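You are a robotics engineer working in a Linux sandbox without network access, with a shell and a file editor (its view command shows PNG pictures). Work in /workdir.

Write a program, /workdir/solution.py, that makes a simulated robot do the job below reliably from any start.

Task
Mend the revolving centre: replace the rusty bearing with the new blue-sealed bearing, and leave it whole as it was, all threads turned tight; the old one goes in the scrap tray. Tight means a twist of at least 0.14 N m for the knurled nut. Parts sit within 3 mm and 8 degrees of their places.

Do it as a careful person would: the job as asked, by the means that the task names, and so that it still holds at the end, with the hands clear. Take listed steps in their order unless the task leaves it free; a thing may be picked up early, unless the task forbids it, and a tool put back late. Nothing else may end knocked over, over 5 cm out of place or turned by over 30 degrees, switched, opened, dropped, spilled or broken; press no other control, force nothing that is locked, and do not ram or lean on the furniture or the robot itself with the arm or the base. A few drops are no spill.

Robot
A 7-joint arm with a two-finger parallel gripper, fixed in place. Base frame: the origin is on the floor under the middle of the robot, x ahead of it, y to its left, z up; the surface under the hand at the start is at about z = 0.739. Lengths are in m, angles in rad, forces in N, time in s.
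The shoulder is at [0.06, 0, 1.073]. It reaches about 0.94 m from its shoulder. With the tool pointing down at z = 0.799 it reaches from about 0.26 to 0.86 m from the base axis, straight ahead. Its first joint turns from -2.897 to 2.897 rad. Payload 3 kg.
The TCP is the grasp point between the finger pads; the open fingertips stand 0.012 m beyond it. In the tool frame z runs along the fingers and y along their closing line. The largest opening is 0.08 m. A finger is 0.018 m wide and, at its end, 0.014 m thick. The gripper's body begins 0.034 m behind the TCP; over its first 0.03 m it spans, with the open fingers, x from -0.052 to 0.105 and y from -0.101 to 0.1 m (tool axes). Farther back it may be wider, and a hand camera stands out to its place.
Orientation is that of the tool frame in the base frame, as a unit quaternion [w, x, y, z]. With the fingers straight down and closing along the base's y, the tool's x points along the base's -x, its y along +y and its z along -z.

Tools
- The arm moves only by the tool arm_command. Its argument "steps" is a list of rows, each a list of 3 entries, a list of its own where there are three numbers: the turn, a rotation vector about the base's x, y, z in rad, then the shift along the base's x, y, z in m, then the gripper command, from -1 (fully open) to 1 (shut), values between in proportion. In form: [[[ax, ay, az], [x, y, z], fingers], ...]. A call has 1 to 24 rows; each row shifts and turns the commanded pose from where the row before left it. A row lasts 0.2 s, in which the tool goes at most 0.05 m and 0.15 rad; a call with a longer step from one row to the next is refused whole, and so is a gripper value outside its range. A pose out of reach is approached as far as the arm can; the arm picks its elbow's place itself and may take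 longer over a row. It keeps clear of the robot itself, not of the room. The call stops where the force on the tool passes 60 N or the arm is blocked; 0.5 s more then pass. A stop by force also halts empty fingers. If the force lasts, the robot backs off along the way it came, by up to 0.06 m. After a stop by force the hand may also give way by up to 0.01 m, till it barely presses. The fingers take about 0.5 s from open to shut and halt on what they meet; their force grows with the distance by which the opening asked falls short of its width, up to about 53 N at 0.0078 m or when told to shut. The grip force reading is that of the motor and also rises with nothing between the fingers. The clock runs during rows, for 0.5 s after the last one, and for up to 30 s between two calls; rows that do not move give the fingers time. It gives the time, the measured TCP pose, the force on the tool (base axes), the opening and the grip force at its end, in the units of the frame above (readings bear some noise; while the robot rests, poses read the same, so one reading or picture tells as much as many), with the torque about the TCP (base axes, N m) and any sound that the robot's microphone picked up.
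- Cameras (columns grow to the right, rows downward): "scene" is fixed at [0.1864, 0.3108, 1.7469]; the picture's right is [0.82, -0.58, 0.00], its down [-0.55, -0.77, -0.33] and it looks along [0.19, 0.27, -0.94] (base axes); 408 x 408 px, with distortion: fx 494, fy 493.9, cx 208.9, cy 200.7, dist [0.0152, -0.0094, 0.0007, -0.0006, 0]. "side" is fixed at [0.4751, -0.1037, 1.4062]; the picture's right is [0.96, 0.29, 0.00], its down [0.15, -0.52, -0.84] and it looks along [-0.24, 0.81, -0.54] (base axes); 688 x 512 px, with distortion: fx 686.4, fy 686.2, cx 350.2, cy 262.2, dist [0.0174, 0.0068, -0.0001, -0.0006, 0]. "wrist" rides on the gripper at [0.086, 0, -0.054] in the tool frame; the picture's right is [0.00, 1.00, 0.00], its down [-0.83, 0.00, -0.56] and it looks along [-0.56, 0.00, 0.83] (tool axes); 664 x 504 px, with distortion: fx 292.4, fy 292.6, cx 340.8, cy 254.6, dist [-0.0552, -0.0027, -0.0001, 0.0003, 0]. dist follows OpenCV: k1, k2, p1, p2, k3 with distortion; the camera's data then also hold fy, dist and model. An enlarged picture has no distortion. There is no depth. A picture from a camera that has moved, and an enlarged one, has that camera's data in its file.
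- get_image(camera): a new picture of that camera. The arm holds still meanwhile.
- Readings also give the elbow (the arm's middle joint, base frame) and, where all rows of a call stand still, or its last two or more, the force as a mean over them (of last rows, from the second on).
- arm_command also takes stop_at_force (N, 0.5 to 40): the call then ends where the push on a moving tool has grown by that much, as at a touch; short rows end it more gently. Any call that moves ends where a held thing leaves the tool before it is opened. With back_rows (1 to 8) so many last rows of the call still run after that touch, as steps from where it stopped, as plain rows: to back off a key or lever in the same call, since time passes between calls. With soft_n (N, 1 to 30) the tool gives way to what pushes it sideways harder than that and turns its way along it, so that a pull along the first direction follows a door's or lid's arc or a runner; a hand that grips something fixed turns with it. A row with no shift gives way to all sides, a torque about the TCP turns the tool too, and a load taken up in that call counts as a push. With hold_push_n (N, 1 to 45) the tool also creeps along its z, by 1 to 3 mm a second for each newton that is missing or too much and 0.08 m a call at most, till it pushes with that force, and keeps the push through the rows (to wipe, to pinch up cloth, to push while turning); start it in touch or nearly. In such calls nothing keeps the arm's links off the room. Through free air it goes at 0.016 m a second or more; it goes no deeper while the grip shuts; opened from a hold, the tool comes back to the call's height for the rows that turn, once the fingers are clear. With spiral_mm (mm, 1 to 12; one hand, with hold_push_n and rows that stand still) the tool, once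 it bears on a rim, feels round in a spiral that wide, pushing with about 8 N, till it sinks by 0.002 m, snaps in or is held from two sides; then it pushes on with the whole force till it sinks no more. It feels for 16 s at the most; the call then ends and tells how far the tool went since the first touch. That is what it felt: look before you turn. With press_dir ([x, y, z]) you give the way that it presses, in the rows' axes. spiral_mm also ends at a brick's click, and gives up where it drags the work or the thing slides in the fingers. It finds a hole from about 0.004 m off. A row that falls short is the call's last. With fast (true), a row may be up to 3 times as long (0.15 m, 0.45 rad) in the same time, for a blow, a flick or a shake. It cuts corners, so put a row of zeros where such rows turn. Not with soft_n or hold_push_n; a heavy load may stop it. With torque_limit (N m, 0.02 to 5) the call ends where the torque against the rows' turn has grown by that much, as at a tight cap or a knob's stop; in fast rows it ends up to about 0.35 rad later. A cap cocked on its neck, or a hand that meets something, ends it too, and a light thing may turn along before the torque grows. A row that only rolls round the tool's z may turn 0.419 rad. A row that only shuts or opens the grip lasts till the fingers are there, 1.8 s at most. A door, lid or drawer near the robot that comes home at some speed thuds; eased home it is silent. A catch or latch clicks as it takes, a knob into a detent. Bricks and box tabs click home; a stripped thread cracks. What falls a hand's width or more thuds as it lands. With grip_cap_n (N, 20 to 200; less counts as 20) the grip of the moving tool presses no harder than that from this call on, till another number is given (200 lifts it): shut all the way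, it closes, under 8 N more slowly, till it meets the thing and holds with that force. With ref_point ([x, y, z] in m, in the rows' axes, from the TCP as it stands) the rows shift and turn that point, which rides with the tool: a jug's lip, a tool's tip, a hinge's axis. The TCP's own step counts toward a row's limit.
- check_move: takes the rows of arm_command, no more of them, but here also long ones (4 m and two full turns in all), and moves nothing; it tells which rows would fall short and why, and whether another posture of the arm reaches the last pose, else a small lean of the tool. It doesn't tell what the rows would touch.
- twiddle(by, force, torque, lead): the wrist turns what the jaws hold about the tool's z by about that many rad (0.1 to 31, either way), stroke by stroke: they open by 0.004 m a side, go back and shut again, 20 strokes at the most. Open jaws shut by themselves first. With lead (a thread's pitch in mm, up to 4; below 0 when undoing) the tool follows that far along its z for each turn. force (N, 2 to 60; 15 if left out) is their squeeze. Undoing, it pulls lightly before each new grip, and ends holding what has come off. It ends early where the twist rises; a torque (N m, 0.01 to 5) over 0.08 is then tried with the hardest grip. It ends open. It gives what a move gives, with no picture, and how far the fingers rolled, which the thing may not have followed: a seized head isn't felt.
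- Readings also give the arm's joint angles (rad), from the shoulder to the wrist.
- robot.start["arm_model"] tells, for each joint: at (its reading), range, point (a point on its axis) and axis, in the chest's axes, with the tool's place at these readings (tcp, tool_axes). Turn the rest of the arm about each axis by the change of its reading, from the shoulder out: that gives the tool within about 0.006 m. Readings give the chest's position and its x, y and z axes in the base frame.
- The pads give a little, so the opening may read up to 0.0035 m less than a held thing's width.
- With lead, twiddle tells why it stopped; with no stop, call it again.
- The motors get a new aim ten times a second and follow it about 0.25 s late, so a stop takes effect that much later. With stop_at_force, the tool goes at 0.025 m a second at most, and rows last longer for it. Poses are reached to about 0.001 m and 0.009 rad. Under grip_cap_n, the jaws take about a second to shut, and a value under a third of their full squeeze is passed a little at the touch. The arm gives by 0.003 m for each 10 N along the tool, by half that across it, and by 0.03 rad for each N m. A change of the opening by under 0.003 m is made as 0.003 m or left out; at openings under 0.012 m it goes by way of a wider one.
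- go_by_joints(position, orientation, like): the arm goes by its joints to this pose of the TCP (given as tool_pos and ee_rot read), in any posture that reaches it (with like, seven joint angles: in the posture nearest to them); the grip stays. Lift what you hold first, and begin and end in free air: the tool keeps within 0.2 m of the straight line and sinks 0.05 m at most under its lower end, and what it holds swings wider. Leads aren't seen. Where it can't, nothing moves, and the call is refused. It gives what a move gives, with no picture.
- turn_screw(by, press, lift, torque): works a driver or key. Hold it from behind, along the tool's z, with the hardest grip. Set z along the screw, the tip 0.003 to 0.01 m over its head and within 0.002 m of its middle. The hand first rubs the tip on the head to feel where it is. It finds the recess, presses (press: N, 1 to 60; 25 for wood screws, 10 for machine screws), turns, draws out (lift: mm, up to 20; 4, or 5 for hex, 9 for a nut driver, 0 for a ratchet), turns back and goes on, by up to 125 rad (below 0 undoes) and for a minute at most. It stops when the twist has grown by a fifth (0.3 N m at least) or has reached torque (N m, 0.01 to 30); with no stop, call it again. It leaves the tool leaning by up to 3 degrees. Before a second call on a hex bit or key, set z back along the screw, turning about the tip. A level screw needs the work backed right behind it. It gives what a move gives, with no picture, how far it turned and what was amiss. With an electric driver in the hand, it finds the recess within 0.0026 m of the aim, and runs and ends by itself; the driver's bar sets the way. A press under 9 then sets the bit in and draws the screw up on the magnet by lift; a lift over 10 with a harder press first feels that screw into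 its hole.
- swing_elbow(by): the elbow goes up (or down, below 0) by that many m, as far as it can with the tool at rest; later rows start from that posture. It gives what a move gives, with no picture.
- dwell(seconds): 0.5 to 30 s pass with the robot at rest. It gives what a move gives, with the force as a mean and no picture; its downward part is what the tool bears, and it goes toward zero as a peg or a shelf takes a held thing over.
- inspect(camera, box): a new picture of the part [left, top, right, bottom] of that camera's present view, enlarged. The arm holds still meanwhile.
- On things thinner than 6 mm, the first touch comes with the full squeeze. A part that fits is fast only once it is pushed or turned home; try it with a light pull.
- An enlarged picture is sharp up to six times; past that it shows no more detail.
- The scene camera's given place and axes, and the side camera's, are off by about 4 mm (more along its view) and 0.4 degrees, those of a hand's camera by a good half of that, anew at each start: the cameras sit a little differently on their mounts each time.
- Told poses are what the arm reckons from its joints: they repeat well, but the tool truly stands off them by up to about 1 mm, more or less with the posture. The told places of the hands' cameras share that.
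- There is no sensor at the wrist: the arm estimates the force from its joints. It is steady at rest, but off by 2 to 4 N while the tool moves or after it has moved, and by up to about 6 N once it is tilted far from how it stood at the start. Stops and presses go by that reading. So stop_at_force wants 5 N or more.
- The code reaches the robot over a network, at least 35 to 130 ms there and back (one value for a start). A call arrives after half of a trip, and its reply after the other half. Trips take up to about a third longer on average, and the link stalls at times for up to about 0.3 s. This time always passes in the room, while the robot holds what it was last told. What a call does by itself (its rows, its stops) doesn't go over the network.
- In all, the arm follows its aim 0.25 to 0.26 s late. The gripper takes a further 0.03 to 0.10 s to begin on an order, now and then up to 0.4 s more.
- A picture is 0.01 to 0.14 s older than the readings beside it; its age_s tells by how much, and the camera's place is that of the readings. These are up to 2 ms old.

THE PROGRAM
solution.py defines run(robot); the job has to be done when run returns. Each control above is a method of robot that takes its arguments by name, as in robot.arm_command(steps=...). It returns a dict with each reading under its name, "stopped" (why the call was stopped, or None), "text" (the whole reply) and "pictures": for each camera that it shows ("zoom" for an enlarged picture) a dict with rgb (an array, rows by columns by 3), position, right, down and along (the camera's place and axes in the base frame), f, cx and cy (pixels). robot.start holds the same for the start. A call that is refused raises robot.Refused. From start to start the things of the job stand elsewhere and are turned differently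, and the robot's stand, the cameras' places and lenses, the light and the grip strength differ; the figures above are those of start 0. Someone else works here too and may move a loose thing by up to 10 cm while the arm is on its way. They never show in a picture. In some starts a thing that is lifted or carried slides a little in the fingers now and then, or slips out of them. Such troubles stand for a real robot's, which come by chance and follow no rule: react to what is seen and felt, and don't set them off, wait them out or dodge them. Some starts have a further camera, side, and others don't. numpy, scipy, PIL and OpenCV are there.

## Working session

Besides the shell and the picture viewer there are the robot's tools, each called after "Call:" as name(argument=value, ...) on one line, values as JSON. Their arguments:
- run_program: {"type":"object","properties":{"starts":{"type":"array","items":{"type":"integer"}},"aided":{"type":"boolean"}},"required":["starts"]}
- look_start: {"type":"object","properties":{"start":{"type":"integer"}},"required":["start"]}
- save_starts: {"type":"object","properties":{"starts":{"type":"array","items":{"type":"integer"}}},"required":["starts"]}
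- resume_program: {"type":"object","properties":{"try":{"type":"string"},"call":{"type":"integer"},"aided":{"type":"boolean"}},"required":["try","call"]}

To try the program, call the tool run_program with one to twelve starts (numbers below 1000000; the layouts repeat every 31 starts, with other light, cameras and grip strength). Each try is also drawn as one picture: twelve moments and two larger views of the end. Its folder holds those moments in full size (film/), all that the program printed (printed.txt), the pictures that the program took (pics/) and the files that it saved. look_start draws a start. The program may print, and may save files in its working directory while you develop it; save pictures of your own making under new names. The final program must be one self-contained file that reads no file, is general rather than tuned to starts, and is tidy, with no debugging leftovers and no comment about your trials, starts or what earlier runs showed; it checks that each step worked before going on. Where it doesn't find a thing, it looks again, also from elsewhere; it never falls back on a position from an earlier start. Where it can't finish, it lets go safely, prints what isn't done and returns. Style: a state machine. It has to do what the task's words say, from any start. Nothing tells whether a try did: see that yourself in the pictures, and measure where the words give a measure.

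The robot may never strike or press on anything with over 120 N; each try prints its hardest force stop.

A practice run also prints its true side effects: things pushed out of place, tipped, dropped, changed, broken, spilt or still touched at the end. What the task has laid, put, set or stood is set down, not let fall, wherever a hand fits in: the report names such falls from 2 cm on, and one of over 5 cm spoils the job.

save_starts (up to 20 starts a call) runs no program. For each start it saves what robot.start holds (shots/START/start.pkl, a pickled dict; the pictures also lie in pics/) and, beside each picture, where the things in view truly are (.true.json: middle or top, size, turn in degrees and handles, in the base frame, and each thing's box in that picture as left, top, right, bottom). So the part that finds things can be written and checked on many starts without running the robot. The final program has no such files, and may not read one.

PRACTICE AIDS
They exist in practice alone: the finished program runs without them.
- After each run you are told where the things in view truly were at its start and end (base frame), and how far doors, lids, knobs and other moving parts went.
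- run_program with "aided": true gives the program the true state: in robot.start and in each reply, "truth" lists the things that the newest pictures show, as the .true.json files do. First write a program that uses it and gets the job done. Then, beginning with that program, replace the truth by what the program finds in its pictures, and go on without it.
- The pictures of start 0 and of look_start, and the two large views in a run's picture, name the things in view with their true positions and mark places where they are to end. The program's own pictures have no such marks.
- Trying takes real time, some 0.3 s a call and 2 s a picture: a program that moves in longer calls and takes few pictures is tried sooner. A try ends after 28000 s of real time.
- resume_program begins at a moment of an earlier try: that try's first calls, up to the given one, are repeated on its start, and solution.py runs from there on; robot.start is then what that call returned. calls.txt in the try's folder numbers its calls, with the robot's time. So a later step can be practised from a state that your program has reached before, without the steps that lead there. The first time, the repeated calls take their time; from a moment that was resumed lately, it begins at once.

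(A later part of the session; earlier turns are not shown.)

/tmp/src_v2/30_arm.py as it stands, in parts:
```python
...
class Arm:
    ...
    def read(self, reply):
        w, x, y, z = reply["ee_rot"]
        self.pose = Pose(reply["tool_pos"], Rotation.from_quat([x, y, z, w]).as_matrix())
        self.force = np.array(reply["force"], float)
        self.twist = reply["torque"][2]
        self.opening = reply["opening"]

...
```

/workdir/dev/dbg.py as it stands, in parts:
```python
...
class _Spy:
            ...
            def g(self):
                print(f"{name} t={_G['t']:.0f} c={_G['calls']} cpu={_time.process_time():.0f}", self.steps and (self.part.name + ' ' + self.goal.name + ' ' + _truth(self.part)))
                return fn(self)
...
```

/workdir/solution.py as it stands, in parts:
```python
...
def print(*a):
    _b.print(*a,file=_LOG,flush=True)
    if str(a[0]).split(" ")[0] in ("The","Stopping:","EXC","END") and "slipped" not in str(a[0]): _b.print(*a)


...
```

Call:
run_program(starts=[1,3,5,6,7,8,23,25,27,28,29,30], aided=true)

```text
start 1: the program ran to its end; ended at 2013 s after 1180 calls; force stops 0; side effects: lc cone on the floor; picture: runs/030_start1/film.png
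truly, at the start (base frame, m): blue-sealed bearing middle [0.606, 0.3, 0.75], turned 157.0 degrees; centre head middle [0.507, 0.579, 0.851], turned -56.0 degrees; scrap top [0.588, 0.463, 0.75], turned 20.0 degrees
truly, at the end (base frame, m): thrust washer middle [0.507, 0.579, 0.808], turned -56.0 degrees; blue-sealed bearing middle [0.508, 0.579, 0.817], turned -150.0 degrees; bearing spacer middle [0.507, 0.579, 0.831], turned -23.0 degrees; red-sealed bearing middle [0.508, 0.579, 0.844], turned -179.0 degrees; centre head middle [0.312, 0.082, 0.031], turned -127.0 degrees; knurled nut middle [0.507, 0.579, 0.855], turned 178.0 degrees; rusty bearing middle [0.592, 0.463, 0.756], turned -36.0 degrees; scrap top [0.588, 0.463, 0.75], turned 20.0 degrees; scrap tray middle [0.588, 0.463, 0.761], turned 20.0 degrees; centre leaflet middle [0.739, 0.627, 0.876], turned -52.0 degrees
The twists [0.16, 0.25, 0.22, 0.18, 0.32, 0.58] open 0.17 True
Stopping: the head isn't to be found
END t=2013 left 2 fixture [506.9 578.4 744. ]

start 3: the program ran to its end; ended at 437 s after 288 calls; force stops 0; side effects: none; picture: runs/030_start3/film.png
truly, at the start (base frame, m): blue-sealed bearing middle [0.393, -0.476, 0.74], turned -43.0 degrees; centre head middle [0.625, -0.358, 0.842], turned -140.0 degrees; scrap top [0.458, -0.332, 0.74], turned -103.0 degrees
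truly, at the end (base frame, m): blue-sealed bearing middle [0.393, -0.476, 0.74], turned -43.0 degrees; bearing spacer middle [0.624, -0.357, 0.833], turned -103.0 degrees; red-sealed bearing middle [0.525, -0.56, 0.739], turned -158.0 degrees; centre head middle [0.645, -0.138, 0.775], turned -162.0 degrees; knurled nut middle [0.532, -0.474, 0.74], turned -29.0 degrees; rusty bearing middle [0.625, -0.358, 0.807], turned -140.0 degrees; scrap top [0.458, -0.332, 0.74], turned -103.0 degrees; scrap tray middle [0.458, -0.332, 0.752], turned -103.0 degrees
Stopping: too many tries with the spacer
END t=437 left 8 fixture [ 625.3 -358.3  735.3]

start 5: the program ran to its end; ended at 681 s after 448 calls; force stops 0; side effects: none; picture: runs/030_start5/film.png
truly, at the start (base frame, m): blue-sealed bearing middle [0.36, 0.683, 0.743], turned -170.0 degrees; centre head middle [0.234, 0.767, 0.845], turned -40.0 degrees; scrap top [0.489, 0.605, 0.743], turned -40.0 degrees
truly, at the end (base frame, m): blue-sealed bearing middle [0.234, 0.767, 0.81], turned -128.0 degrees; centre head middle [0.234, 0.767, 0.845], turned -15.0 degrees; rusty bearing middle [0.495, 0.608, 0.749], turned -62.0 degrees; scrap top [0.489, 0.605, 0.743], turned -40.0 degrees; scrap tray middle [0.489, 0.605, 0.755], turned -40.0 degrees
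The twists [0.0, 0.13, 0.08, 0.13, 0.12, 0.38] open -0.02 True
The revolving centre is mended.
END t=681 left 0 fixture [234.3 767.  737.5]

start 6: the program ran to its end; ended at 2103 s after 1541 calls; force stops 0; side effects: lc worn was dropped, not set down; picture: runs/030_start6/film.png
truly, at the start (base frame, m): blue-sealed bearing middle [0.507, 0.679, 0.745], turned 47.0 degrees; centre head middle [0.367, 0.689, 0.846], turned -49.0 degrees; scrap top [0.309, 0.554, 0.745], turned -118.0 degrees
truly, at the end (base frame, m): 
  return _methods._mean(a, axis=axis, dtype=dtype,
  ret = ret.dtype.type(ret / rcount)
Stopping: too many tries with the rusty bearing
END t=2102 left 7 fixture [366.2 688.5 738.7]

start 7: the program ran to its end; ended at 656 s after 459 calls; force stops 0; side effects: none; picture: runs/030_start7/film.png
truly, at the start (base frame, m): blue-sealed bearing middle [0.647, 0.337, 0.752], turned 20.0 degrees; centre head middle [0.598, 0.447, 0.853], turned -76.0 degrees; scrap top [0.482, 0.325, 0.752], turned -16.0 degrees; scrap tray middle [0.482, 0.325, 0.763], turned -16.0 degrees
truly, at the end (base frame, m): thrust washer middle [0.598, 0.447, 0.81], turned -49.0 degrees; blue-sealed bearing middle [0.598, 0.447, 0.819], turned 26.0 degrees; centre head middle [0.598, 0.447, 0.853], turned -44.0 degrees; rusty bearing middle [0.482, 0.324, 0.758], turned -47.0 degrees; scrap top [0.482, 0.325, 0.752], turned -16.0 degrees; scrap tray middle [0.482, 0.325, 0.763], turned -16.0 degrees
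The twists [-0.07, 0.11, 0.04, 0.06, 0.08, 0.36] open 0.03 True
The revolving centre is mended.
END t=656 left 0 fixture [597.8 446.7 746.1]

start 8: the program ran to its end; ended at 540 s after 359 calls; force stops 0; side effects: none; picture: runs/030_start8/film.png
truly, at the start (base frame, m): blue-sealed bearing middle [0.424, 0.691, 0.739], turned -31.0 degrees; centre head middle [0.335, 0.677, 0.841], turned -32.0 degrees; scrap top [0.609, 0.55, 0.739], turned -32.0 degrees
truly, at the end (base frame, m): thrust washer middle [0.334, 0.678, 0.798], turned -32.0 degrees; blue-sealed bearing middle [0.334, 0.678, 0.83], turned -16.0 degrees; bearing spacer middle [0.251, 0.469, 0.741], turned -144.0 degrees; red-sealed bearing middle [0.386, 0.554, 0.738], turned -39.0 degrees; centre head middle [0.209, 0.642, 0.774], turned -22.0 degrees; knurled nut middle [0.316, 0.509, 0.739], turned 46.0 degrees; rusty bearing middle [0.615, 0.557, 0.745], turned -123.0 degrees; scrap top [0.613, 0.553, 0.739], turned -32.0 degrees; scrap tray middle [0.613, 0.553, 0.751], turned -32.0 degrees
Stopping: too many tries with the blue-sealed bearing
END t=540 left 6 fixture [334.1 677.3 733.3]

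start 23: the program ran to its end; ended at 628 s after 332 calls; force stops 0; side effects: none; picture: runs/030_start23/film.png
truly, at the start (base frame, m): blue-sealed bearing middle [0.207, 0.521, 0.753], turned 163.0 degrees; centre head middle [0.233, 0.732, 0.855], turned -32.0 degrees; scrap top [0.39, 0.698, 0.753], turned 41.0 degrees; scrap tray middle [0.39, 0.698, 0.765], turned 41.0 degrees
truly, at the end (base frame, m): blue-sealed bearing middle [0.207, 0.521, 0.753], turned 163.0 degrees; bearing spacer middle [0.233, 0.732, 0.834], turned -32.0 degrees; red-sealed bearing middle [0.233, 0.732, 0.847], turned -32.0 degrees; centre head middle [0.145, 0.765, 0.772], turned -83.0 degrees; knurled nut middle [0.233, 0.732, 0.86], turned -174.0 degrees; rusty bearing middle [0.233, 0.732, 0.82], turned -32.0 degrees; scrap top [0.39, 0.698, 0.753], turned 41.0 degrees; scrap tray middle [0.39, 0.698, 0.765], turned 41.0 degrees
Stopping: too many tries with the head
END t=628 left 11 fixture [233.3 731.6 747.4]

start 25: the program ran to its end; ended at 621 s after 432 calls; force stops 0; side effects: none; picture: runs/030_start25/film.png
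truly, at the start (base frame, m): blue-sealed bearing middle [0.384, 0.597, 0.738], turned -61.0 degrees; centre head middle [0.295, 0.662, 0.84], turned -38.0 degrees; scrap top [0.556, 0.51, 0.738], turned -38.0 degrees
truly, at the end (base frame, m): blue-sealed bearing middle [0.295, 0.662, 0.805], turned -86.0 degrees; centre head middle [0.295, 0.662, 0.84], turned -6.0 degrees; rusty bearing middle [0.558, 0.515, 0.744], turned -63.0 degrees; scrap top [0.556, 0.51, 0.738], turned -38.0 degrees; scrap tray middle [0.556, 0.51, 0.75], turned -38.0 degrees; centre leaflet middle [0.433, 0.858, 0.865], turned -36.0 degrees
The twists [0.02, 0.18, 0.15, 0.3, 0.3, 0.25, 0.34] open 0.03 True
The revolving centre is mended.
END t=621 left 0 fixture [294.8 661.7 733.1]

start 27: the program ran to its end; ended at 1115 s after 823 calls; force stops 0; side effects: none; picture: runs/030_start27/film.png
truly, at the start (base frame, m): blue-sealed bearing middle [0.597, 0.336, 0.75], turned -170.0 degrees; centre head middle [0.579, 0.547, 0.852], turned -42.0 degrees; scrap top [0.705, 0.309, 0.75], turned 50.0 degrees
truly, at the end (base frame, m): blue-sealed bearing middle [0.58, 0.547, 0.817], turned -140.0 degrees; bearing spacer middle [0.441, 1.214, 0.758], turned -92.0 degrees; red-sealed bearing middle [0.496, 0.34, 0.749], turned -19.0 degrees; centre head middle [0.44, 0.486, 0.785], turned -33.0 degrees; knurled nut middle [0.38, 0.647, 0.75], turned 97.0 degrees; rusty bearing middle [0.706, 0.307, 0.756], turned 0.0 degrees; scrap top [0.705, 0.309, 0.75], turned 50.0 degrees; scrap tray middle [0.705, 0.309, 0.762], turned 50.0 degrees
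Stopping: too many tries with the spacer
END t=1115 left 5 fixture [579.3 546.8 744.5]

start 28: the program ran to its end; ended at 602 s after 307 calls; force stops 0; side effects: none; picture: runs/030_start28/film.png
truly, at the start (base frame, m): blue-sealed bearing middle [0.534, 0.397, 0.739], turned 17.0 degrees; centre head middle [0.578, 0.491, 0.84], turned -77.0 degrees; scrap top [0.684, 0.208, 0.739], turned -77.0 degrees
truly, at the end (base frame, m): blue-sealed bearing middle [0.534, 0.397, 0.739], turned 17.0 degrees; bearing spacer middle [0.578, 0.491, 0.82], turned -77.0 degrees; red-sealed bearing middle [0.578, 0.491, 0.833], turned -77.0 degrees; centre head middle [0.416, 0.504, 0.757], turned 80.0 degrees; knurled nut middle [0.578, 0.491, 0.845], turned 16.0 degrees; rusty bearing middle [0.578, 0.491, 0.806], turned -77.0 degrees; scrap top [0.684, 0.208, 0.739], turned -77.0 degrees; scrap tray middle [0.684, 0.208, 0.75], turned -77.0 degrees; centre leaflet middle [0.813, 0.51, 0.866], turned -85.0 degrees
Stopping: the head isn't to be found
END t=602 left 11 fixture [577.5 491.6 732.8]

start 29: the program ran to its end; ended at 678 s after 477 calls; force stops 0; side effects: none; picture: runs/030_start29/film.png
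truly, at the start (base frame, m): blue-sealed bearing middle [0.558, 0.378, 0.744], turned 123.0 degrees; centre head middle [0.686, 0.419, 0.846], turned -79.0 degrees; scrap top [0.78, 0.131, 0.744], turned -79.0 degrees
truly, at the end (base frame, m): blue-sealed bearing middle [0.686, 0.419, 0.811], turned 121.0 degrees; bearing spacer middle [0.686, 0.419, 0.825], turned 46.0 degrees; red-sealed bearing middle [0.686, 0.42, 0.845], turned -81.0 degrees; centre head middle [0.445, 0.619, 0.779], turned -149.0 degrees; knurled nut middle [0.504, 0.502, 0.744], turned -78.0 degrees; rusty bearing middle [0.782, 0.135, 0.75], turned -102.0 degrees; scrap top [0.78, 0.131, 0.744], turned -79.0 degrees; scrap tray middle [0.78, 0.131, 0.756], turned -79.0 degrees
Stopping: too many tries with the red-sealed bearing
END t=678 left 4 fixture [686.  419.  738.9]

start 30: the program ran to its end; ended at 671 s after 489 calls; force stops 0; side effects: none; picture: runs/030_start30/film.png
truly, at the start (base frame, m): blue-sealed bearing middle [0.41, 0.586, 0.741], turned 0.0 degrees; centre head middle [0.387, 0.699, 0.842], turned -42.0 degrees; scrap top [0.52, 0.649, 0.741], turned -40.0 degrees
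truly, at the end (base frame, m): blue-sealed bearing middle [0.387, 0.699, 0.808], turned 6.0 degrees; centre head middle [0.387, 0.699, 0.842], turned 27.0 degrees; rusty bearing middle [0.518, 0.643, 0.747], turned -41.0 degrees; scrap top [0.52, 0.649, 0.741], turned -40.0 degrees; scrap tray middle [0.52, 0.649, 0.752], turned -40.0 degrees
The twists [0.11, 0.32, 0.52] open 0.09 True
The revolving centre is mended.
END t=671 left 0 fixture [387.2 698.5 735. ]
```

```bash
cd /workdir && cat > dev/seq.sh <<'EOF'
#!/bin/sh
for r in /workdir/runs/$1*; do printf "%s: " $(basename $r); grep -v '^ ' $r/log.txt | awk '/slipped/{printf "<<SLIP>> "; next} /^[A-Z_]+ t=/{printf "%s:%s ", $1,substr($5,1,3)}' | sed 's/LOCATE:... //g; s/LET_GO:... //g; s/SURVEY:hea //; s/GRIP:\(...\) PULL_OFF:... SET_DOWN:... /-\1 /g; s/GRIP:knu UNSCREW:knu PULL_OFF:knu SET_DOWN:knu/-knu/; s/GRIP:\(...\) OFFER_UP:... PRESS_HOME:... /+\1 /g; s/GRIP:knu OFFER_UP:knu RUN_DOWN:knu TIGHTEN:knu/+knu/; s/END:.*//; s/WITHDRAW:.*/OK/; s/SEARCH:.../S/g; s/GRIP:/G:/g; s/SET_DOWN:.../down/g; s/OFFER_UP:.../offer/g; s/PRESS_HOME:.../press/g; s/PULL_OFF:.../pull/g; s/<<SLIP>>/!!/g' | python3 -c "
import sys,re
s=sys.stdin.read()
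print(re.sub(r'((?:\S+ ){1,4}?)\1{2,}',lambda m:'(%s)x%d '%(m[1].strip(),len(m[0])//len(m[1])),s))"; done
EOF
dev/seq.sh 030
cat > dev/af.sh <<'EOF'
#!/bin/sh
# af.sh run k n [all]: n lines after the k-th slip (k<0 from the end)
f=/workdir/runs/$1/log.txt
if [ $2 -lt 0 ]; then l=$(grep -n slipped $f | tail $2 | head -1 | cut -d: -f1); else l=$(grep -n slipped $f | sed -n $2p | cut -d: -f1); fi
tail -n +$l $f | grep -v '   col' | { [ -n "$4" ] && cat || grep -v '^     \..*g[0-9]* j \[[^]]*\] *$'; } | sed 's/ j \[[^]]*\]//; s/arm_com/ac/; s/tool \[[^]]*\]//; s/  */ /g; s/\[ /[/g; s/ cpu.[0-9.]*//; s/ c=[0-9]*//; s/-sealed bearing//; s/find_//; s/ @[0-9]*//' | cut -c1-${W:-170} | head -$3
EOF
chmod +x dev/af.sh; dev/af.sh 030_start3 -1 22;  dev/af.sh 030_start8 -1 22; dev/af.sh 030_start29 -1 22
```

```text
030_start1: G:hea pull !! -hea -knu -red !! S -spa !! -rus +blu +spa +red +knu G:hea offer !! (S)x6 GIVE_UP:hea 
030_start23: -hea !! (S)x10 GIVE_UP:hea 
030_start25: -hea !! -knu -red -spa !! S G:spa down G:spa down -rus !! S G:rus down +blu +spa +red +knu +hea OK
030_start27: G:hea pull !! -hea -knu -red !! -spa -rus !! G:rus down G:blu offer !! S +blu S G:spa offer !! (S)x9 GIVE_UP:spa 
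030_start28: -hea !! S G:hea down !! S GIVE_UP:hea 
030_start29: -hea !! S G:hea down -knu !! S -red -spa !! S G:rus pull !! G:rus -rus +blu G:spa offer !! S G:spa down G:spa down +spa G:red offer !! (S)x10 GIVE_UP:red 
030_start3: -hea !! S G:hea down -knu !! S -red G:spa pull !! (S)x10 GIVE_UP:spa 
030_start30: G:hea pull !! -hea -knu !! -red -spa !! -rus +blu G:spa offer !! S (G:spa down)x3 +spa +red G:knu offer !! +knu G:hea offer !! S +hea OK
030_start5: -hea !! S -knu -red !! S -spa -rus +blu G:spa offer !! S +spa G:red offer !! S +red +knu G:hea offer !! S +hea OK
030_start6: -hea !! S G:hea down -knu !! S G:knu S -red -spa !! S -rus !! (S)x10 GIVE_UP:rus 
030_start7: -hea -knu -red !! -spa !! S -rus G:blu offer !! G:blu offer down +blu +spa G:red offer !! G:red offer !! +red +knu G:hea offer !! S G:hea down S +hea OK
030_start8: -hea !! -knu -red !! S -spa !! S S -rus !! S G:rus down G:blu offer !! (S)x10 GIVE_UP:blu 
The spacer slipped out of the fingers.
LET_GO t=228 spacer PARKED true [-1.3 1.3 97.7] tilt 14
LOCATE t=230 spacer PARKED true [-1.3 1.3 97.7] tilt 14
 fit v34 match_on_spindle 0.47 mid [-2.9 3.6 97.4] tilt 0.7 true [-1.3 1.3 97.7] tilt 14
 fit v35 match_on_spindle 0.30 mid [7.7 9.3 85.8] tilt 0.8 true [-1.3 1.3 97.7] tilt 14
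 fit v36 match_on_spindle 0.46 mid [-0.4 -2.9 92.5] tilt 0.4 true [-1.3 1.3 97.7] tilt 14
SEARCH t=239 spacer PARKED true [-1.3 1.3 97.7] tilt 14
 fit v38 on_spindle 0.79 mid [-0.7 1.7 99.1] tilt 14.0 true [-1.3 1.3 97.7] tilt 14
 fit v39 lying 0.85 mid [-230.8 -118.8 5.3] tilt 0.5 true [-1.3 1.3 97.7] tilt 14
 fit v40 lying 0.80 mid [17.9 219.8 41.4] tilt 1.1 true [-1.3 1.3 97.7] tilt 14
 fit v41 lying 0.70 mid [-92.4 -115.2 8.4] tilt 1.1 true [-1.3 1.3 97.7] tilt 14
 fit v42 lying 0.80 mid [-98.7 -202. 4.6] tilt 0.2 true [-1.3 1.3 97.7] tilt 14
LOCATE t=244 spacer PARKED true [-1.3 1.3 97.7] tilt 14
 fit v43 match_on_spindle 0.45 mid [2.9 -1.7 91.8] tilt 0.2 true [-1.3 1.3 97.7] tilt 14
 fit v44 match_on_spindle 0.32 mid [2.7 5.7 91.7] tilt 0.6 true [-1.3 1.3 97.7] tilt 14
 fit v45 match_on_spindle 0.47 mid [-0.2 -2.9 92.4] tilt 0.3 true [-1.3 1.3 97.7] tilt 14
SEARCH t=261 spacer PARKED true [-1.3 1.3 97.7] tilt 14
 fit v47 on_spindle 0.79 mid [-0.6 1.6 99.2] tilt 14.1 true [-1.3 1.3 97.7] tilt 14
 fit v48 lying 0.84 mid [-230.8 -119. 5. ] tilt 0.5 true [-1.3 1.3 97.7] tilt 14
 fit v49 lying 0.82 mid [18. 219.8 41.7] tilt 1.2 true [-1.3 1.3 97.7] tilt 14
 fit v50 lying 0.70 mid [-92.4 -115.3 8.2] tilt 1.3 true [-1.3 1.3 97.7] tilt 14
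 fit v51 lying 0.80 mid [-98.8 -201.6 5.1] tilt 0.1 true [-1.3 1.3 97.7] tilt 14
The blue slipped out of the fingers.
LET_GO t=345 blue FITTED true [-0.1 0.7 96.7] tilt 13
LOCATE t=347 blue FITTED true [-0.1 0.7 96.7] tilt 13
 fit v71 match_on_spindle 0.27 mid [-0.7 3.9 93. ] tilt 2.3 true [-0.1 0.7 96.7] tilt 13
 fit v72 match_on_spindle 0.21 mid [-2.6 3.4 94.1] tilt 2.5 true [-0.1 0.7 96.7] tilt 13
SEARCH t=351 blue FITTED true [-0.1 0.7 96.7] tilt 13
 fit v74 on_spindle 0.88 mid [-0.8 1.9 97. ] tilt 13.0 true [-0.1 0.7 96.7] tilt 13
 fit v75 lying 0.87 mid [-125.5 -34.1 40.5] tilt 0.5 true [-0.1 0.7 96.7] tilt 13
 fit v76 lying 0.72 mid [-19.1 -167.3 7.1] tilt 1.8 true [-0.1 0.7 96.7] tilt 13
 fit v77 lying 0.85 mid [51.5 -121.8 4.3] tilt 0.2 true [-0.1 0.7 96.7] tilt 13
 fit v78 lying 0.83 mid [-83.7 -207.4 8.5] tilt 0.3 true [-0.1 0.7 96.7] tilt 13
 fit v79 lying 0.86 mid [279.6 -120.8 12.1] tilt 0.3 true [-0.1 0.7 96.7] tilt 13
LOCATE t=355 blue FITTED true [-0.1 0.7 96.7] tilt 13
 fit v80 match_on_spindle 0.24 mid [1.4 4.4 91.7] tilt 1.9 true [-0.1 0.7 96.7] tilt 13
SEARCH t=366 blue FITTED true [-0.1 0.7 96.7] tilt 13
 fit v82 on_spindle 0.88 mid [-1. 1.4 97.1] tilt 12.9 true [-0.1 0.7 96.7] tilt 13
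 fit v83 lying 0.86 mid [-125. -36.3 42.5] tilt 0.8 true [-0.1 0.7 96.7] tilt 13
 fit v84 lying 0.72 mid [-19.3 -167.4 6.7] tilt 1.5 true [-0.1 0.7 96.7] tilt 13
 fit v85 lying 0.83 mid [51.4 -121.9 4.3] tilt 0.3 true [-0.1 0.7 96.7] tilt 13
 fit v86 lying 0.82 mid [-83.8 -207.5 8.3] tilt 0.5 true [-0.1 0.7 96.7] tilt 13
 fit v87 lying 0.89 mid [279.6 -120.8 11.6] tilt 0.2 true [-0.1 0.7 96.7] tilt 13
LOCATE t=370 blue FITTED true [-0.1 0.7 96.7] tilt 13
The red slipped out of the fingers.
LET_GO t=484 red FITTED true [0. 1. 106.1] tilt 13
LOCATE t=485 red FITTED true [0. 1. 106.1] tilt 13
 fit v81 match_on_spindle 0.30 mid [2.3 2.3 106.6] tilt 0.7 true [0. 1. 106.1] tilt 13
 fit v82 match_on_spindle 0.30 mid [1. 6.3 101.2] tilt 2.3 true [0. 1. 106.1] tilt 13
 fit v83 match_on_spindle 0.32 mid [2.3 -0.4 105.8] tilt 0.8 true [0. 1. 106.1] tilt 13
SEARCH t=494 red FITTED true [0. 1. 106.1] tilt 13
 fit v85 on_spindle 0.78 mid [1. 2.2 108.5] tilt 13.0 true [0. 1. 106.1] tilt 13
 fit v86 lying 0.86 mid [-241.2 201.6 41.6] tilt 0.8 true [0. 1. 106.1] tilt 13
 fit v87 lying 0.73 mid [-181. 84.4 8. ] tilt 0.3 true [0. 1. 106.1] tilt 13
 fit v88 lying 0.84 mid [97.2 -281.1 12.3] tilt 0.2 true [0. 1. 106.1] tilt 13
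LOCATE t=499 red FITTED true [0. 1. 106.1] tilt 13
 fit v89 match_on_spindle 0.34 mid [7.1 3.7 100.3] tilt 2.1 true [0. 1. 106.1] tilt 13
 fit v90 match_on_spindle 0.34 mid [1. 6.2 101.4] tilt 2.5 true [0. 1. 106.1] tilt 13
 fit v91 match_on_spindle 0.43 mid [1.5 -0.3 106.4] tilt 1.6 true [0. 1. 106.1] tilt 13
SEARCH t=515 red FITTED true [0. 1. 106.1] tilt 13
 fit v93 on_spindle 0.80 mid [0.6 1.9 108.3] tilt 13.1 true [0. 1. 106.1] tilt 13
 fit v94 lying 0.86 mid [-241.3 201.5 41.3] tilt 0.8 true [0. 1. 106.1] tilt 13
 fit v95 lying 0.75 mid [-181.3 83.9 8.2] tilt 0.1 true [0. 1. 106.1] tilt 13
 fit v96 lying 0.85 mid [97.1 -281.2 12. ] tilt 0.4 true [0. 1. 106.1] tilt 13
LOCATE t=519 red FITTED true [0. 1. 106.1] tilt 13
 fit v97 match_on_spindle 0.37 mid [6.1 4.9 100.4] tilt 2.8 true [0. 1. 106.1] tilt 13
```

```bash
cd /workdir && dev/af.sh 030_start23 -1 16;  dev/af.sh 030_start28 1 34; dev/af.sh 030_start6 -1 24
```

```text
The head slipped out of the fingers.
LET_GO t=43 head PARKED true [-88.3 33.4 24.6] tilt 113
LOCATE t=45 head PARKED true [-88.3 33.4 24.6] tilt 113
 fit v13 measure 0.01 mid [-162.6 -19.5 34.7] tilt 3.3 true [-88.3 33.4 24.6] tilt 113
SEARCH t=46 head PARKED true [-88.3 33.4 24.6] tilt 113
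 fit v15 on_spindle 0.17 mid [-1.9 -2.2 105.8] tilt 12.4 true [-88.3 33.4 24.6] tilt 113
 fit v16 lying 0.65 mid [-24.9 -217.7 47. ] tilt 18.2 true [-88.3 33.4 24.6] tilt 113
 fit v17 lying 0.80 mid [-24.7 -210.4 5.9] tilt 0.5 true [-88.3 33.4 24.6] tilt 113
LOCATE t=51 head PARKED true [-88.3 33.4 24.6] tilt 113
 fit v18 measure 0.32 mid [-35.1 -232.6 32.7] tilt 3.6 true [-88.3 33.4 24.6] tilt 113
 fit v19 measure 0.20 mid [-13.5 -230.1 32.4] tilt 1.5 true [-88.3 33.4 24.6] tilt 113
SEARCH t=62 head PARKED true [-88.3 33.4 24.6] tilt 113
 fit v21 on_spindle 0.19 mid [-1.3 1.4 102.6] tilt 12.8 true [-88.3 33.4 24.6] tilt 113
 fit v22 lying 0.35 mid [-21.7 -223.3 42.4] tilt 8.9 true [-88.3 33.4 24.6] tilt 113
 fit v23 lying 0.66 mid [-25. -218.2 40.1] tilt 16.6 true [-88.3 33.4 24.6] tilt 113
 fit v24 lying 0.79 mid [-24.7 -210.3 5.3] tilt 0.5 true [-88.3 33.4 24.6] tilt 113
The head slipped out of the fingers.
LET_GO t=40 head PARKED true [-91.5 -32.6 24.2] tilt 113
LOCATE t=42 head PARKED true [-91.5 -32.6 24.2] tilt 113
 fit v13 measure 0.00 mid [-163.1 2.9 31.1] tilt 3.9 true [-91.5 -32.6 24.2] tilt 113
SEARCH t=44 head PARKED true [-91.5 -32.6 24.2] tilt 113
 fit v15 on_spindle 0.30 mid [1.8 3.3 92.9] tilt 2.6 true [-91.5 -32.6 24.2] tilt 113
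 fit v16 lying 0.22 mid [-98.4 -18.5 43.6] tilt 14.4 true [-91.5 -32.6 24.2] tilt 113
 fit v17 lying 0.22 mid [11.9 39.8 39.1] tilt 30.5 true [-91.5 -32.6 24.2] tilt 113
 fit v18 lying 0.05 mid [-436.6 -18.6 34.6] tilt 81.2 true [-91.5 -32.6 24.2] tilt 113
 fit v19 lying 0.08 mid [78.1 -190.2 49.8] tilt 45.4 true [-91.5 -32.6 24.2] tilt 113
 fit v20 lying 0.09 mid [14.4 -291.8 57.3] tilt 28.6 true [-91.5 -32.6 24.2] tilt 113
 fit v21 lying 0.16 mid [102.5 -364.1 35. ] tilt 84.2 true [-91.5 -32.6 24.2] tilt 113
 fit v22 lying 0.06 mid [105. -298. 46.3] tilt 50.5 true [-91.5 -32.6 24.2] tilt 113
 fit v23 lying 0.18 mid [88.3 -316.6 42.2] tilt 70.9 true [-91.5 -32.6 24.2] tilt 113
 fit v24 lying 0.21 mid [88.2 -246.9 53.7] tilt 53.9 true [-91.5 -32.6 24.2] tilt 113
 fit v25 lying 0.19 mid [85.3 -303.4 38.2] tilt 69.6 true [-91.5 -32.6 24.2] tilt 113
 fit v26 lying 0.22 mid [113. -229.5 46.4] tilt 48.6 true [-91.5 -32.6 24.2] tilt 113
 fit v27 lying 0.25 mid [60.1 -232.3 21.1] tilt 89.2 true [-91.5 -32.6 24.2] tilt 113
 fit v28 lying 0.24 mid [1.6 29.9 27.1] tilt 52.9 true [-91.5 -32.6 24.2] tilt 113
 fit v29 lying 0.25 mid [-39.8 -1. 45.5] tilt 30.7 true [-91.5 -32.6 24.2] tilt 113
 fit v30 lying 0.24 mid [-39.8 -0.8 45.3] tilt 30.4 true [-91.5 -32.6 24.2] tilt 113
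 fit v31 lying 0.19 mid [-28.6 -40.9 26.6] tilt 89.9 true [-91.5 -32.6 24.2] tilt 113
 fit v32 lying 0.27 mid [-43.2 -88.3 20.7] tilt 47.4 true [-91.5 -32.6 24.2] tilt 113
 fit v33 lying 0.30 mid [-9.3 -62.2 45. ] tilt 30.5 true [-91.5 -32.6 24.2] tilt 113
 fit v34 lying 0.25 mid [6.8 -40.4 41.2] tilt 72.6 true [-91.5 -32.6 24.2] tilt 113
 fit v35 lying 0.21 mid [10.5 -10.1 47. ] tilt 76.0 true [-91.5 -32.6 24.2] tilt 113
 fit v36 lying 0.37 mid [17. 18.3 46.5] tilt 28.4 true [-91.5 -32.6 24.2] tilt 113
 fit v37 lying 0.39 mid [20.3 25.7 36.1] tilt 28.1 true [-91.5 -32.6 24.2] tilt 113
 fit v38 lying 0.82 mid [-43.6 -92.8 5.6] tilt 0.5 true [-91.5 -32.6 24.2] tilt 113
 fit v40 on_spindle 0.21 mid [11. 9.9 89.9] tilt 19.2 true [-91.5 -32.6 24.2] tilt 113
 fit v41 lying 0.33 mid [-96.2 -4.3 26.4] tilt 87.0 true [-91.5 -32.6 24.2] tilt 113
 fit v42 lying 0.32 mid [-38.7 60.7 37.1] tilt 89.9 true [-91.5 -32.6 24.2] tilt 113
 fit v43 lying 0.15 mid [43. 53.3 34.9] tilt 89.7 true [-91.5 -32.6 24.2] tilt 113
 fit v44 lying 0.10 mid [88.6 -191.4 17.4] tilt 85.8 true [-91.5 -32.6 24.2] tilt 113
The rusty bearing slipped out of the fingers.
LET_GO t=467 rusty bearing SCRAPPED true [-32.2 -50.5 11.3] tilt 164
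LOCATE t=469 rusty bearing SCRAPPED true [-32.2 -50.5 11.3] tilt 164
 fit v138 measure 0.00 mid [-72. -118.2 20.3] tilt 15.1 true [-32.2 -50.5 11.3] tilt 164
SEARCH t=471 rusty bearing SCRAPPED true [-32.2 -50.5 11.3] tilt 164
 fit v140 on_spindle 0.26 mid [-5.7 0.4 66.6] tilt 12.4 true [-32.2 -50.5 11.3] tilt 164
 fit v141 lying 0.13 mid [-80.5 -204.4 33. ] tilt 72.7 true [-32.2 -50.5 11.3] tilt 164
 fit v142 lying 0.25 mid [46. -246.1 15.2] tilt 16.2 true [-32.2 -50.5 11.3] tilt 164
 fit v143 lying 0.21 mid [48.6 -250.6 3.3] tilt 29.2 true [-32.2 -50.5 11.3] tilt 164
 fit v144 lying 0.06 mid [-217.4 -42.3 18.6] tilt 87.9 true [-32.2 -50.5 11.3] tilt 164
 fit v145 lying 0.07 mid [-29.4 36.6 22.1] tilt 58.9 true [-32.2 -50.5 11.3] tilt 164
 fit v146 lying 0.08 mid [-246.2 1.5 11.4] tilt 73.2 true [-32.2 -50.5 11.3] tilt 164
 fit v147 lying 0.01 mid [-354.2 -210.1 15.4] tilt 65.3 true [-32.2 -50.5 11.3] tilt 164
 fit v148 lying 0.22 mid [-40.8 -192.5 18.5] tilt 89.2 true [-32.2 -50.5 11.3] tilt 164
 fit v149 lying 0.18 mid [-115.2 -151.4 19. ] tilt 71.3 true [-32.2 -50.5 11.3] tilt 164
 fit v150 lying 0.03 mid [-23.1 -159.2 21.5] tilt 89.9 true [-32.2 -50.5 11.3] tilt 164
 fit v151 lying 0.02 mid [-104.5 -102.3 1.6] tilt 72.5 true [-32.2 -50.5 11.3] tilt 164
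 fit v152 lying 0.20 mid [-7.8 -130. 24.7] tilt 88.4 true [-32.2 -50.5 11.3] tilt 164
 fit v153 lying 0.28 mid [-80.6 -70.2 12.4] tilt 70.2 true [-32.2 -50.5 11.3] tilt 164
 fit v154 lying 0.13 mid [-40.2 28.4 15.4] tilt 67.0 true [-32.2 -50.5 11.3] tilt 164
 fit v155 lying 0.23 mid [-50.7 -19.1 39. ] tilt 69.1 true [-32.2 -50.5 11.3] tilt 164
 fit v156 lying 0.11 mid [-51.1 -4.4 21.2] tilt 69.3 true [-32.2 -50.5 11.3] tilt 164
 fit v157 lying 0.41 mid [-34.2 -48.9 12.3] tilt 15.2 true [-32.2 -50.5 11.3] tilt 164
 fit v158 lying 0.16 mid [10.6 -37.7 13.9] tilt 71.2 true [-32.2 -50.5 11.3] tilt 164
```

```bash
cd /workdir && grep -h -B3 -A1 slipped runs/02[239]*/log.txt | grep -v 'fit v\|^The' | sed 's/ j \[[^]]*\]//; s/arm_com/ac/; s/lag \[[^]]*\]//; s/F \[[^]]*\]//; s/  */ /g; s/\[ /[/g; s/ cpu.[0-9.]*//; s/ c=[0-9]*//; s/-sealed bearing//; s/Tz [-0-9.]*//; s/; the commanded.*//' | cut -c1-130 | tail -64; python3 - <<'EOF'
import cv2,numpy as np
fs=['030_start6/f157','030_start23/f016','030_start28/f016','030_start28/f041']
ims=[cv2.resize(cv2.imread(f'/workdir/runs/{f}.jpg'),(600,460)) for f in fs]
cv2.imwrite('/workdir/m.png',np.vstack([np.hstack(ims[:2]),np.hstack(ims[2:])]))
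EOF
```

```text
 . 22 ac 4 t25.3 [0. 0.5 147.7]  o21.4 g53 
 . 23 ac 4 t26.7 [0.1 0.3 149.9]  o21.4 g53 
 . 24 ac 9 t28.0 [-0.3 0.3 174.9]  o0.0 g39 stopped in row 5: the held thing left the tool
LET_GO t=28 head PARKED true [0.3 -1.4 106.4] tilt 0 @28
--
 . 22 ac 9 t25.5 [-0.3 -0.1 194.6]  o21.4 g43 
SET_DOWN t=26 head PARKED true [-0.1 -0.6 165.3] tilt 0 @26
 . 23 ac 8 t27.3 [-140.2 -59.9 164.7]  o0.0 g33 heard: thud | stopped in row 5: the held thing left the tool
LET_GO t=27 head PARKED true [-235.1 1.4 31.3] tilt 138 @27
--
 . 24 ac 9 t27.1 [1.1 -0.6 196.3]  o21.3 g52 
SET_DOWN t=27 head PARKED true [1.4 -1.3 167.7] tilt 0 @27
 . 25 ac 8 t29.3 [-139.3 -60.2 85.6]  o0.0 g41 stopped in row 8: the held thing left the tool
LET_GO t=29 head PARKED true [-127.6 -201.3 27.7] tilt 110 @29
--
 . 145 ac 5 t209.5 [-0.1 -0.1 133.6]  o41.0 g56 
SET_DOWN t=210 rusty bearing SCRAPPED true [-0.3 0.5 125.1] tilt 0 @210
 . 146 ac 15 t212.0 [189.2 -81. 121.4]  o0.0 g39 heard: thud | stopped in row 9: the held thing left the tool
LET_GO t=212 rusty bearing SCRAPPED true [178.7 -28.5 11.1] tilt 11 @212
--
 . 25 ac 9 t29.4 [-0.7 0.1 196.9]  o21.4 g53 
SET_DOWN t=29 head PARKED true [-0.6 -0.5 166.4] tilt 0 @29
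 . 26 ac 12 t31.2 [-97.7 41.4 185.8]  o0.0 g40 heard: thud | stopped in row 5: the held thing left the tool
LET_GO t=31 head PARKED true [-217.6 88.5 28.4] tilt 99 @31
--
OFFER_UP t=257 blue FITTED true [81.1 -70.5 5.7] tilt 0 @257
 . 178 ac 12 t259.0 [80.8 -69.4 99.4]  o0.0 g29 stopped in row 4: the held thing left the tool
LET_GO t=259 blue FITTED true [72.1 -67.5 5.7] tilt 0 @259
--
OFFER_UP t=285 spacer FITTED true [-78.8 221. 7.6] tilt 0 @285
 . 206 ac 16 t288.3 [-40.2 110.7 121.9]  o0.0 g44 heard: thud | stopped in row 10: the held thing left the tool
LET_GO t=288 spacer FITTED true [-39.8 182. 7.6] tilt 1 @288
--
 . 24 ac 9 t28.4 [0.5 -0.2 195.5]  o21.3 g50 
SET_DOWN t=28 head PARKED true [-0.1 0.1 165.5] tilt 0 @28
 . 25 ac 12 t30.8 [-138.7 59.3 185.5]  o0.0 g37 heard: thud | stopped in row 8: the held thing left the tool
LET_GO t=31 head PARKED true [-134.1 58.1 39.5] tilt 0 @31
--
SET_DOWN t=150 red PARKED true [-2.2 1.3 124.2] tilt 0 @150
 . 100 ac 17 t153.9 [-260.5 180.9 100.7]  o30.8 g50 
 . 101 ac 16 t156.4 [-260.4 181.2 50.4]  o0.0 g39 stopped in row 11: the held thing left the tool
LET_GO t=156 red PARKED true [-262.2 181.3 4.2] tilt 1 @156
--
OFFER_UP t=236 blue FITTED true [59.1 -180.6 5. ] tilt 0 @236
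 . 160 ac 15 t238.3 [57.4 -173.6 124.9]  o0.0 g39 stopped in row 6: the held thing left the tool
LET_GO t=238 blue FITTED true [54.1 -189.6 5. ] tilt 0 @238
--
OFFER_UP t=490 head FITTED true [-133.9 58.4 39. ] tilt 0 @490
 . 341 ac 13 t492.0 [-132.3 58.2 154.5]  o0.0 g34 stopped in row 4: the held thing left the tool
LET_GO t=492 head FITTED true [-133.9 56.4 39. ] tilt 0 @492
--
OFFER_UP t=298 spacer FITTED true [40.5 -219.3 8.1] tilt 0 @298
 . 205 ac 15 t300.6 [24.7 -138.9 112.8]  o0.0 g30 stopped in row 8: the held thing left the tool
LET_GO t=301 spacer FITTED true [29.5 -170.3 14.1] tilt 90 @301
--
OFFER_UP t=372 knurled nut FITTED true [-138.7 -100.3 6.5] tilt 0 @372
 . 269 ac 13 t373.7 [-127.8 -93.1 110.7]  o0.0 g40 stopped in row 5: the held thing left the tool
LET_GO t=374 knurled nut FITTED true [-147.7 -113.3 6.5] tilt 0 @374
--
OFFER_UP t=325 spacer FITTED true [-78.7 -259.3 6.5] tilt 0 @325
 . 232 ac 17 t329.4 [-3.3 -8.3 133.6]  o0.0 g37 heard: thud | stopped in row 15: the held thing left the tool
LET_GO t=329 spacer FITTED true [-78.7 -259.3 6.5] tilt 0 @325
```

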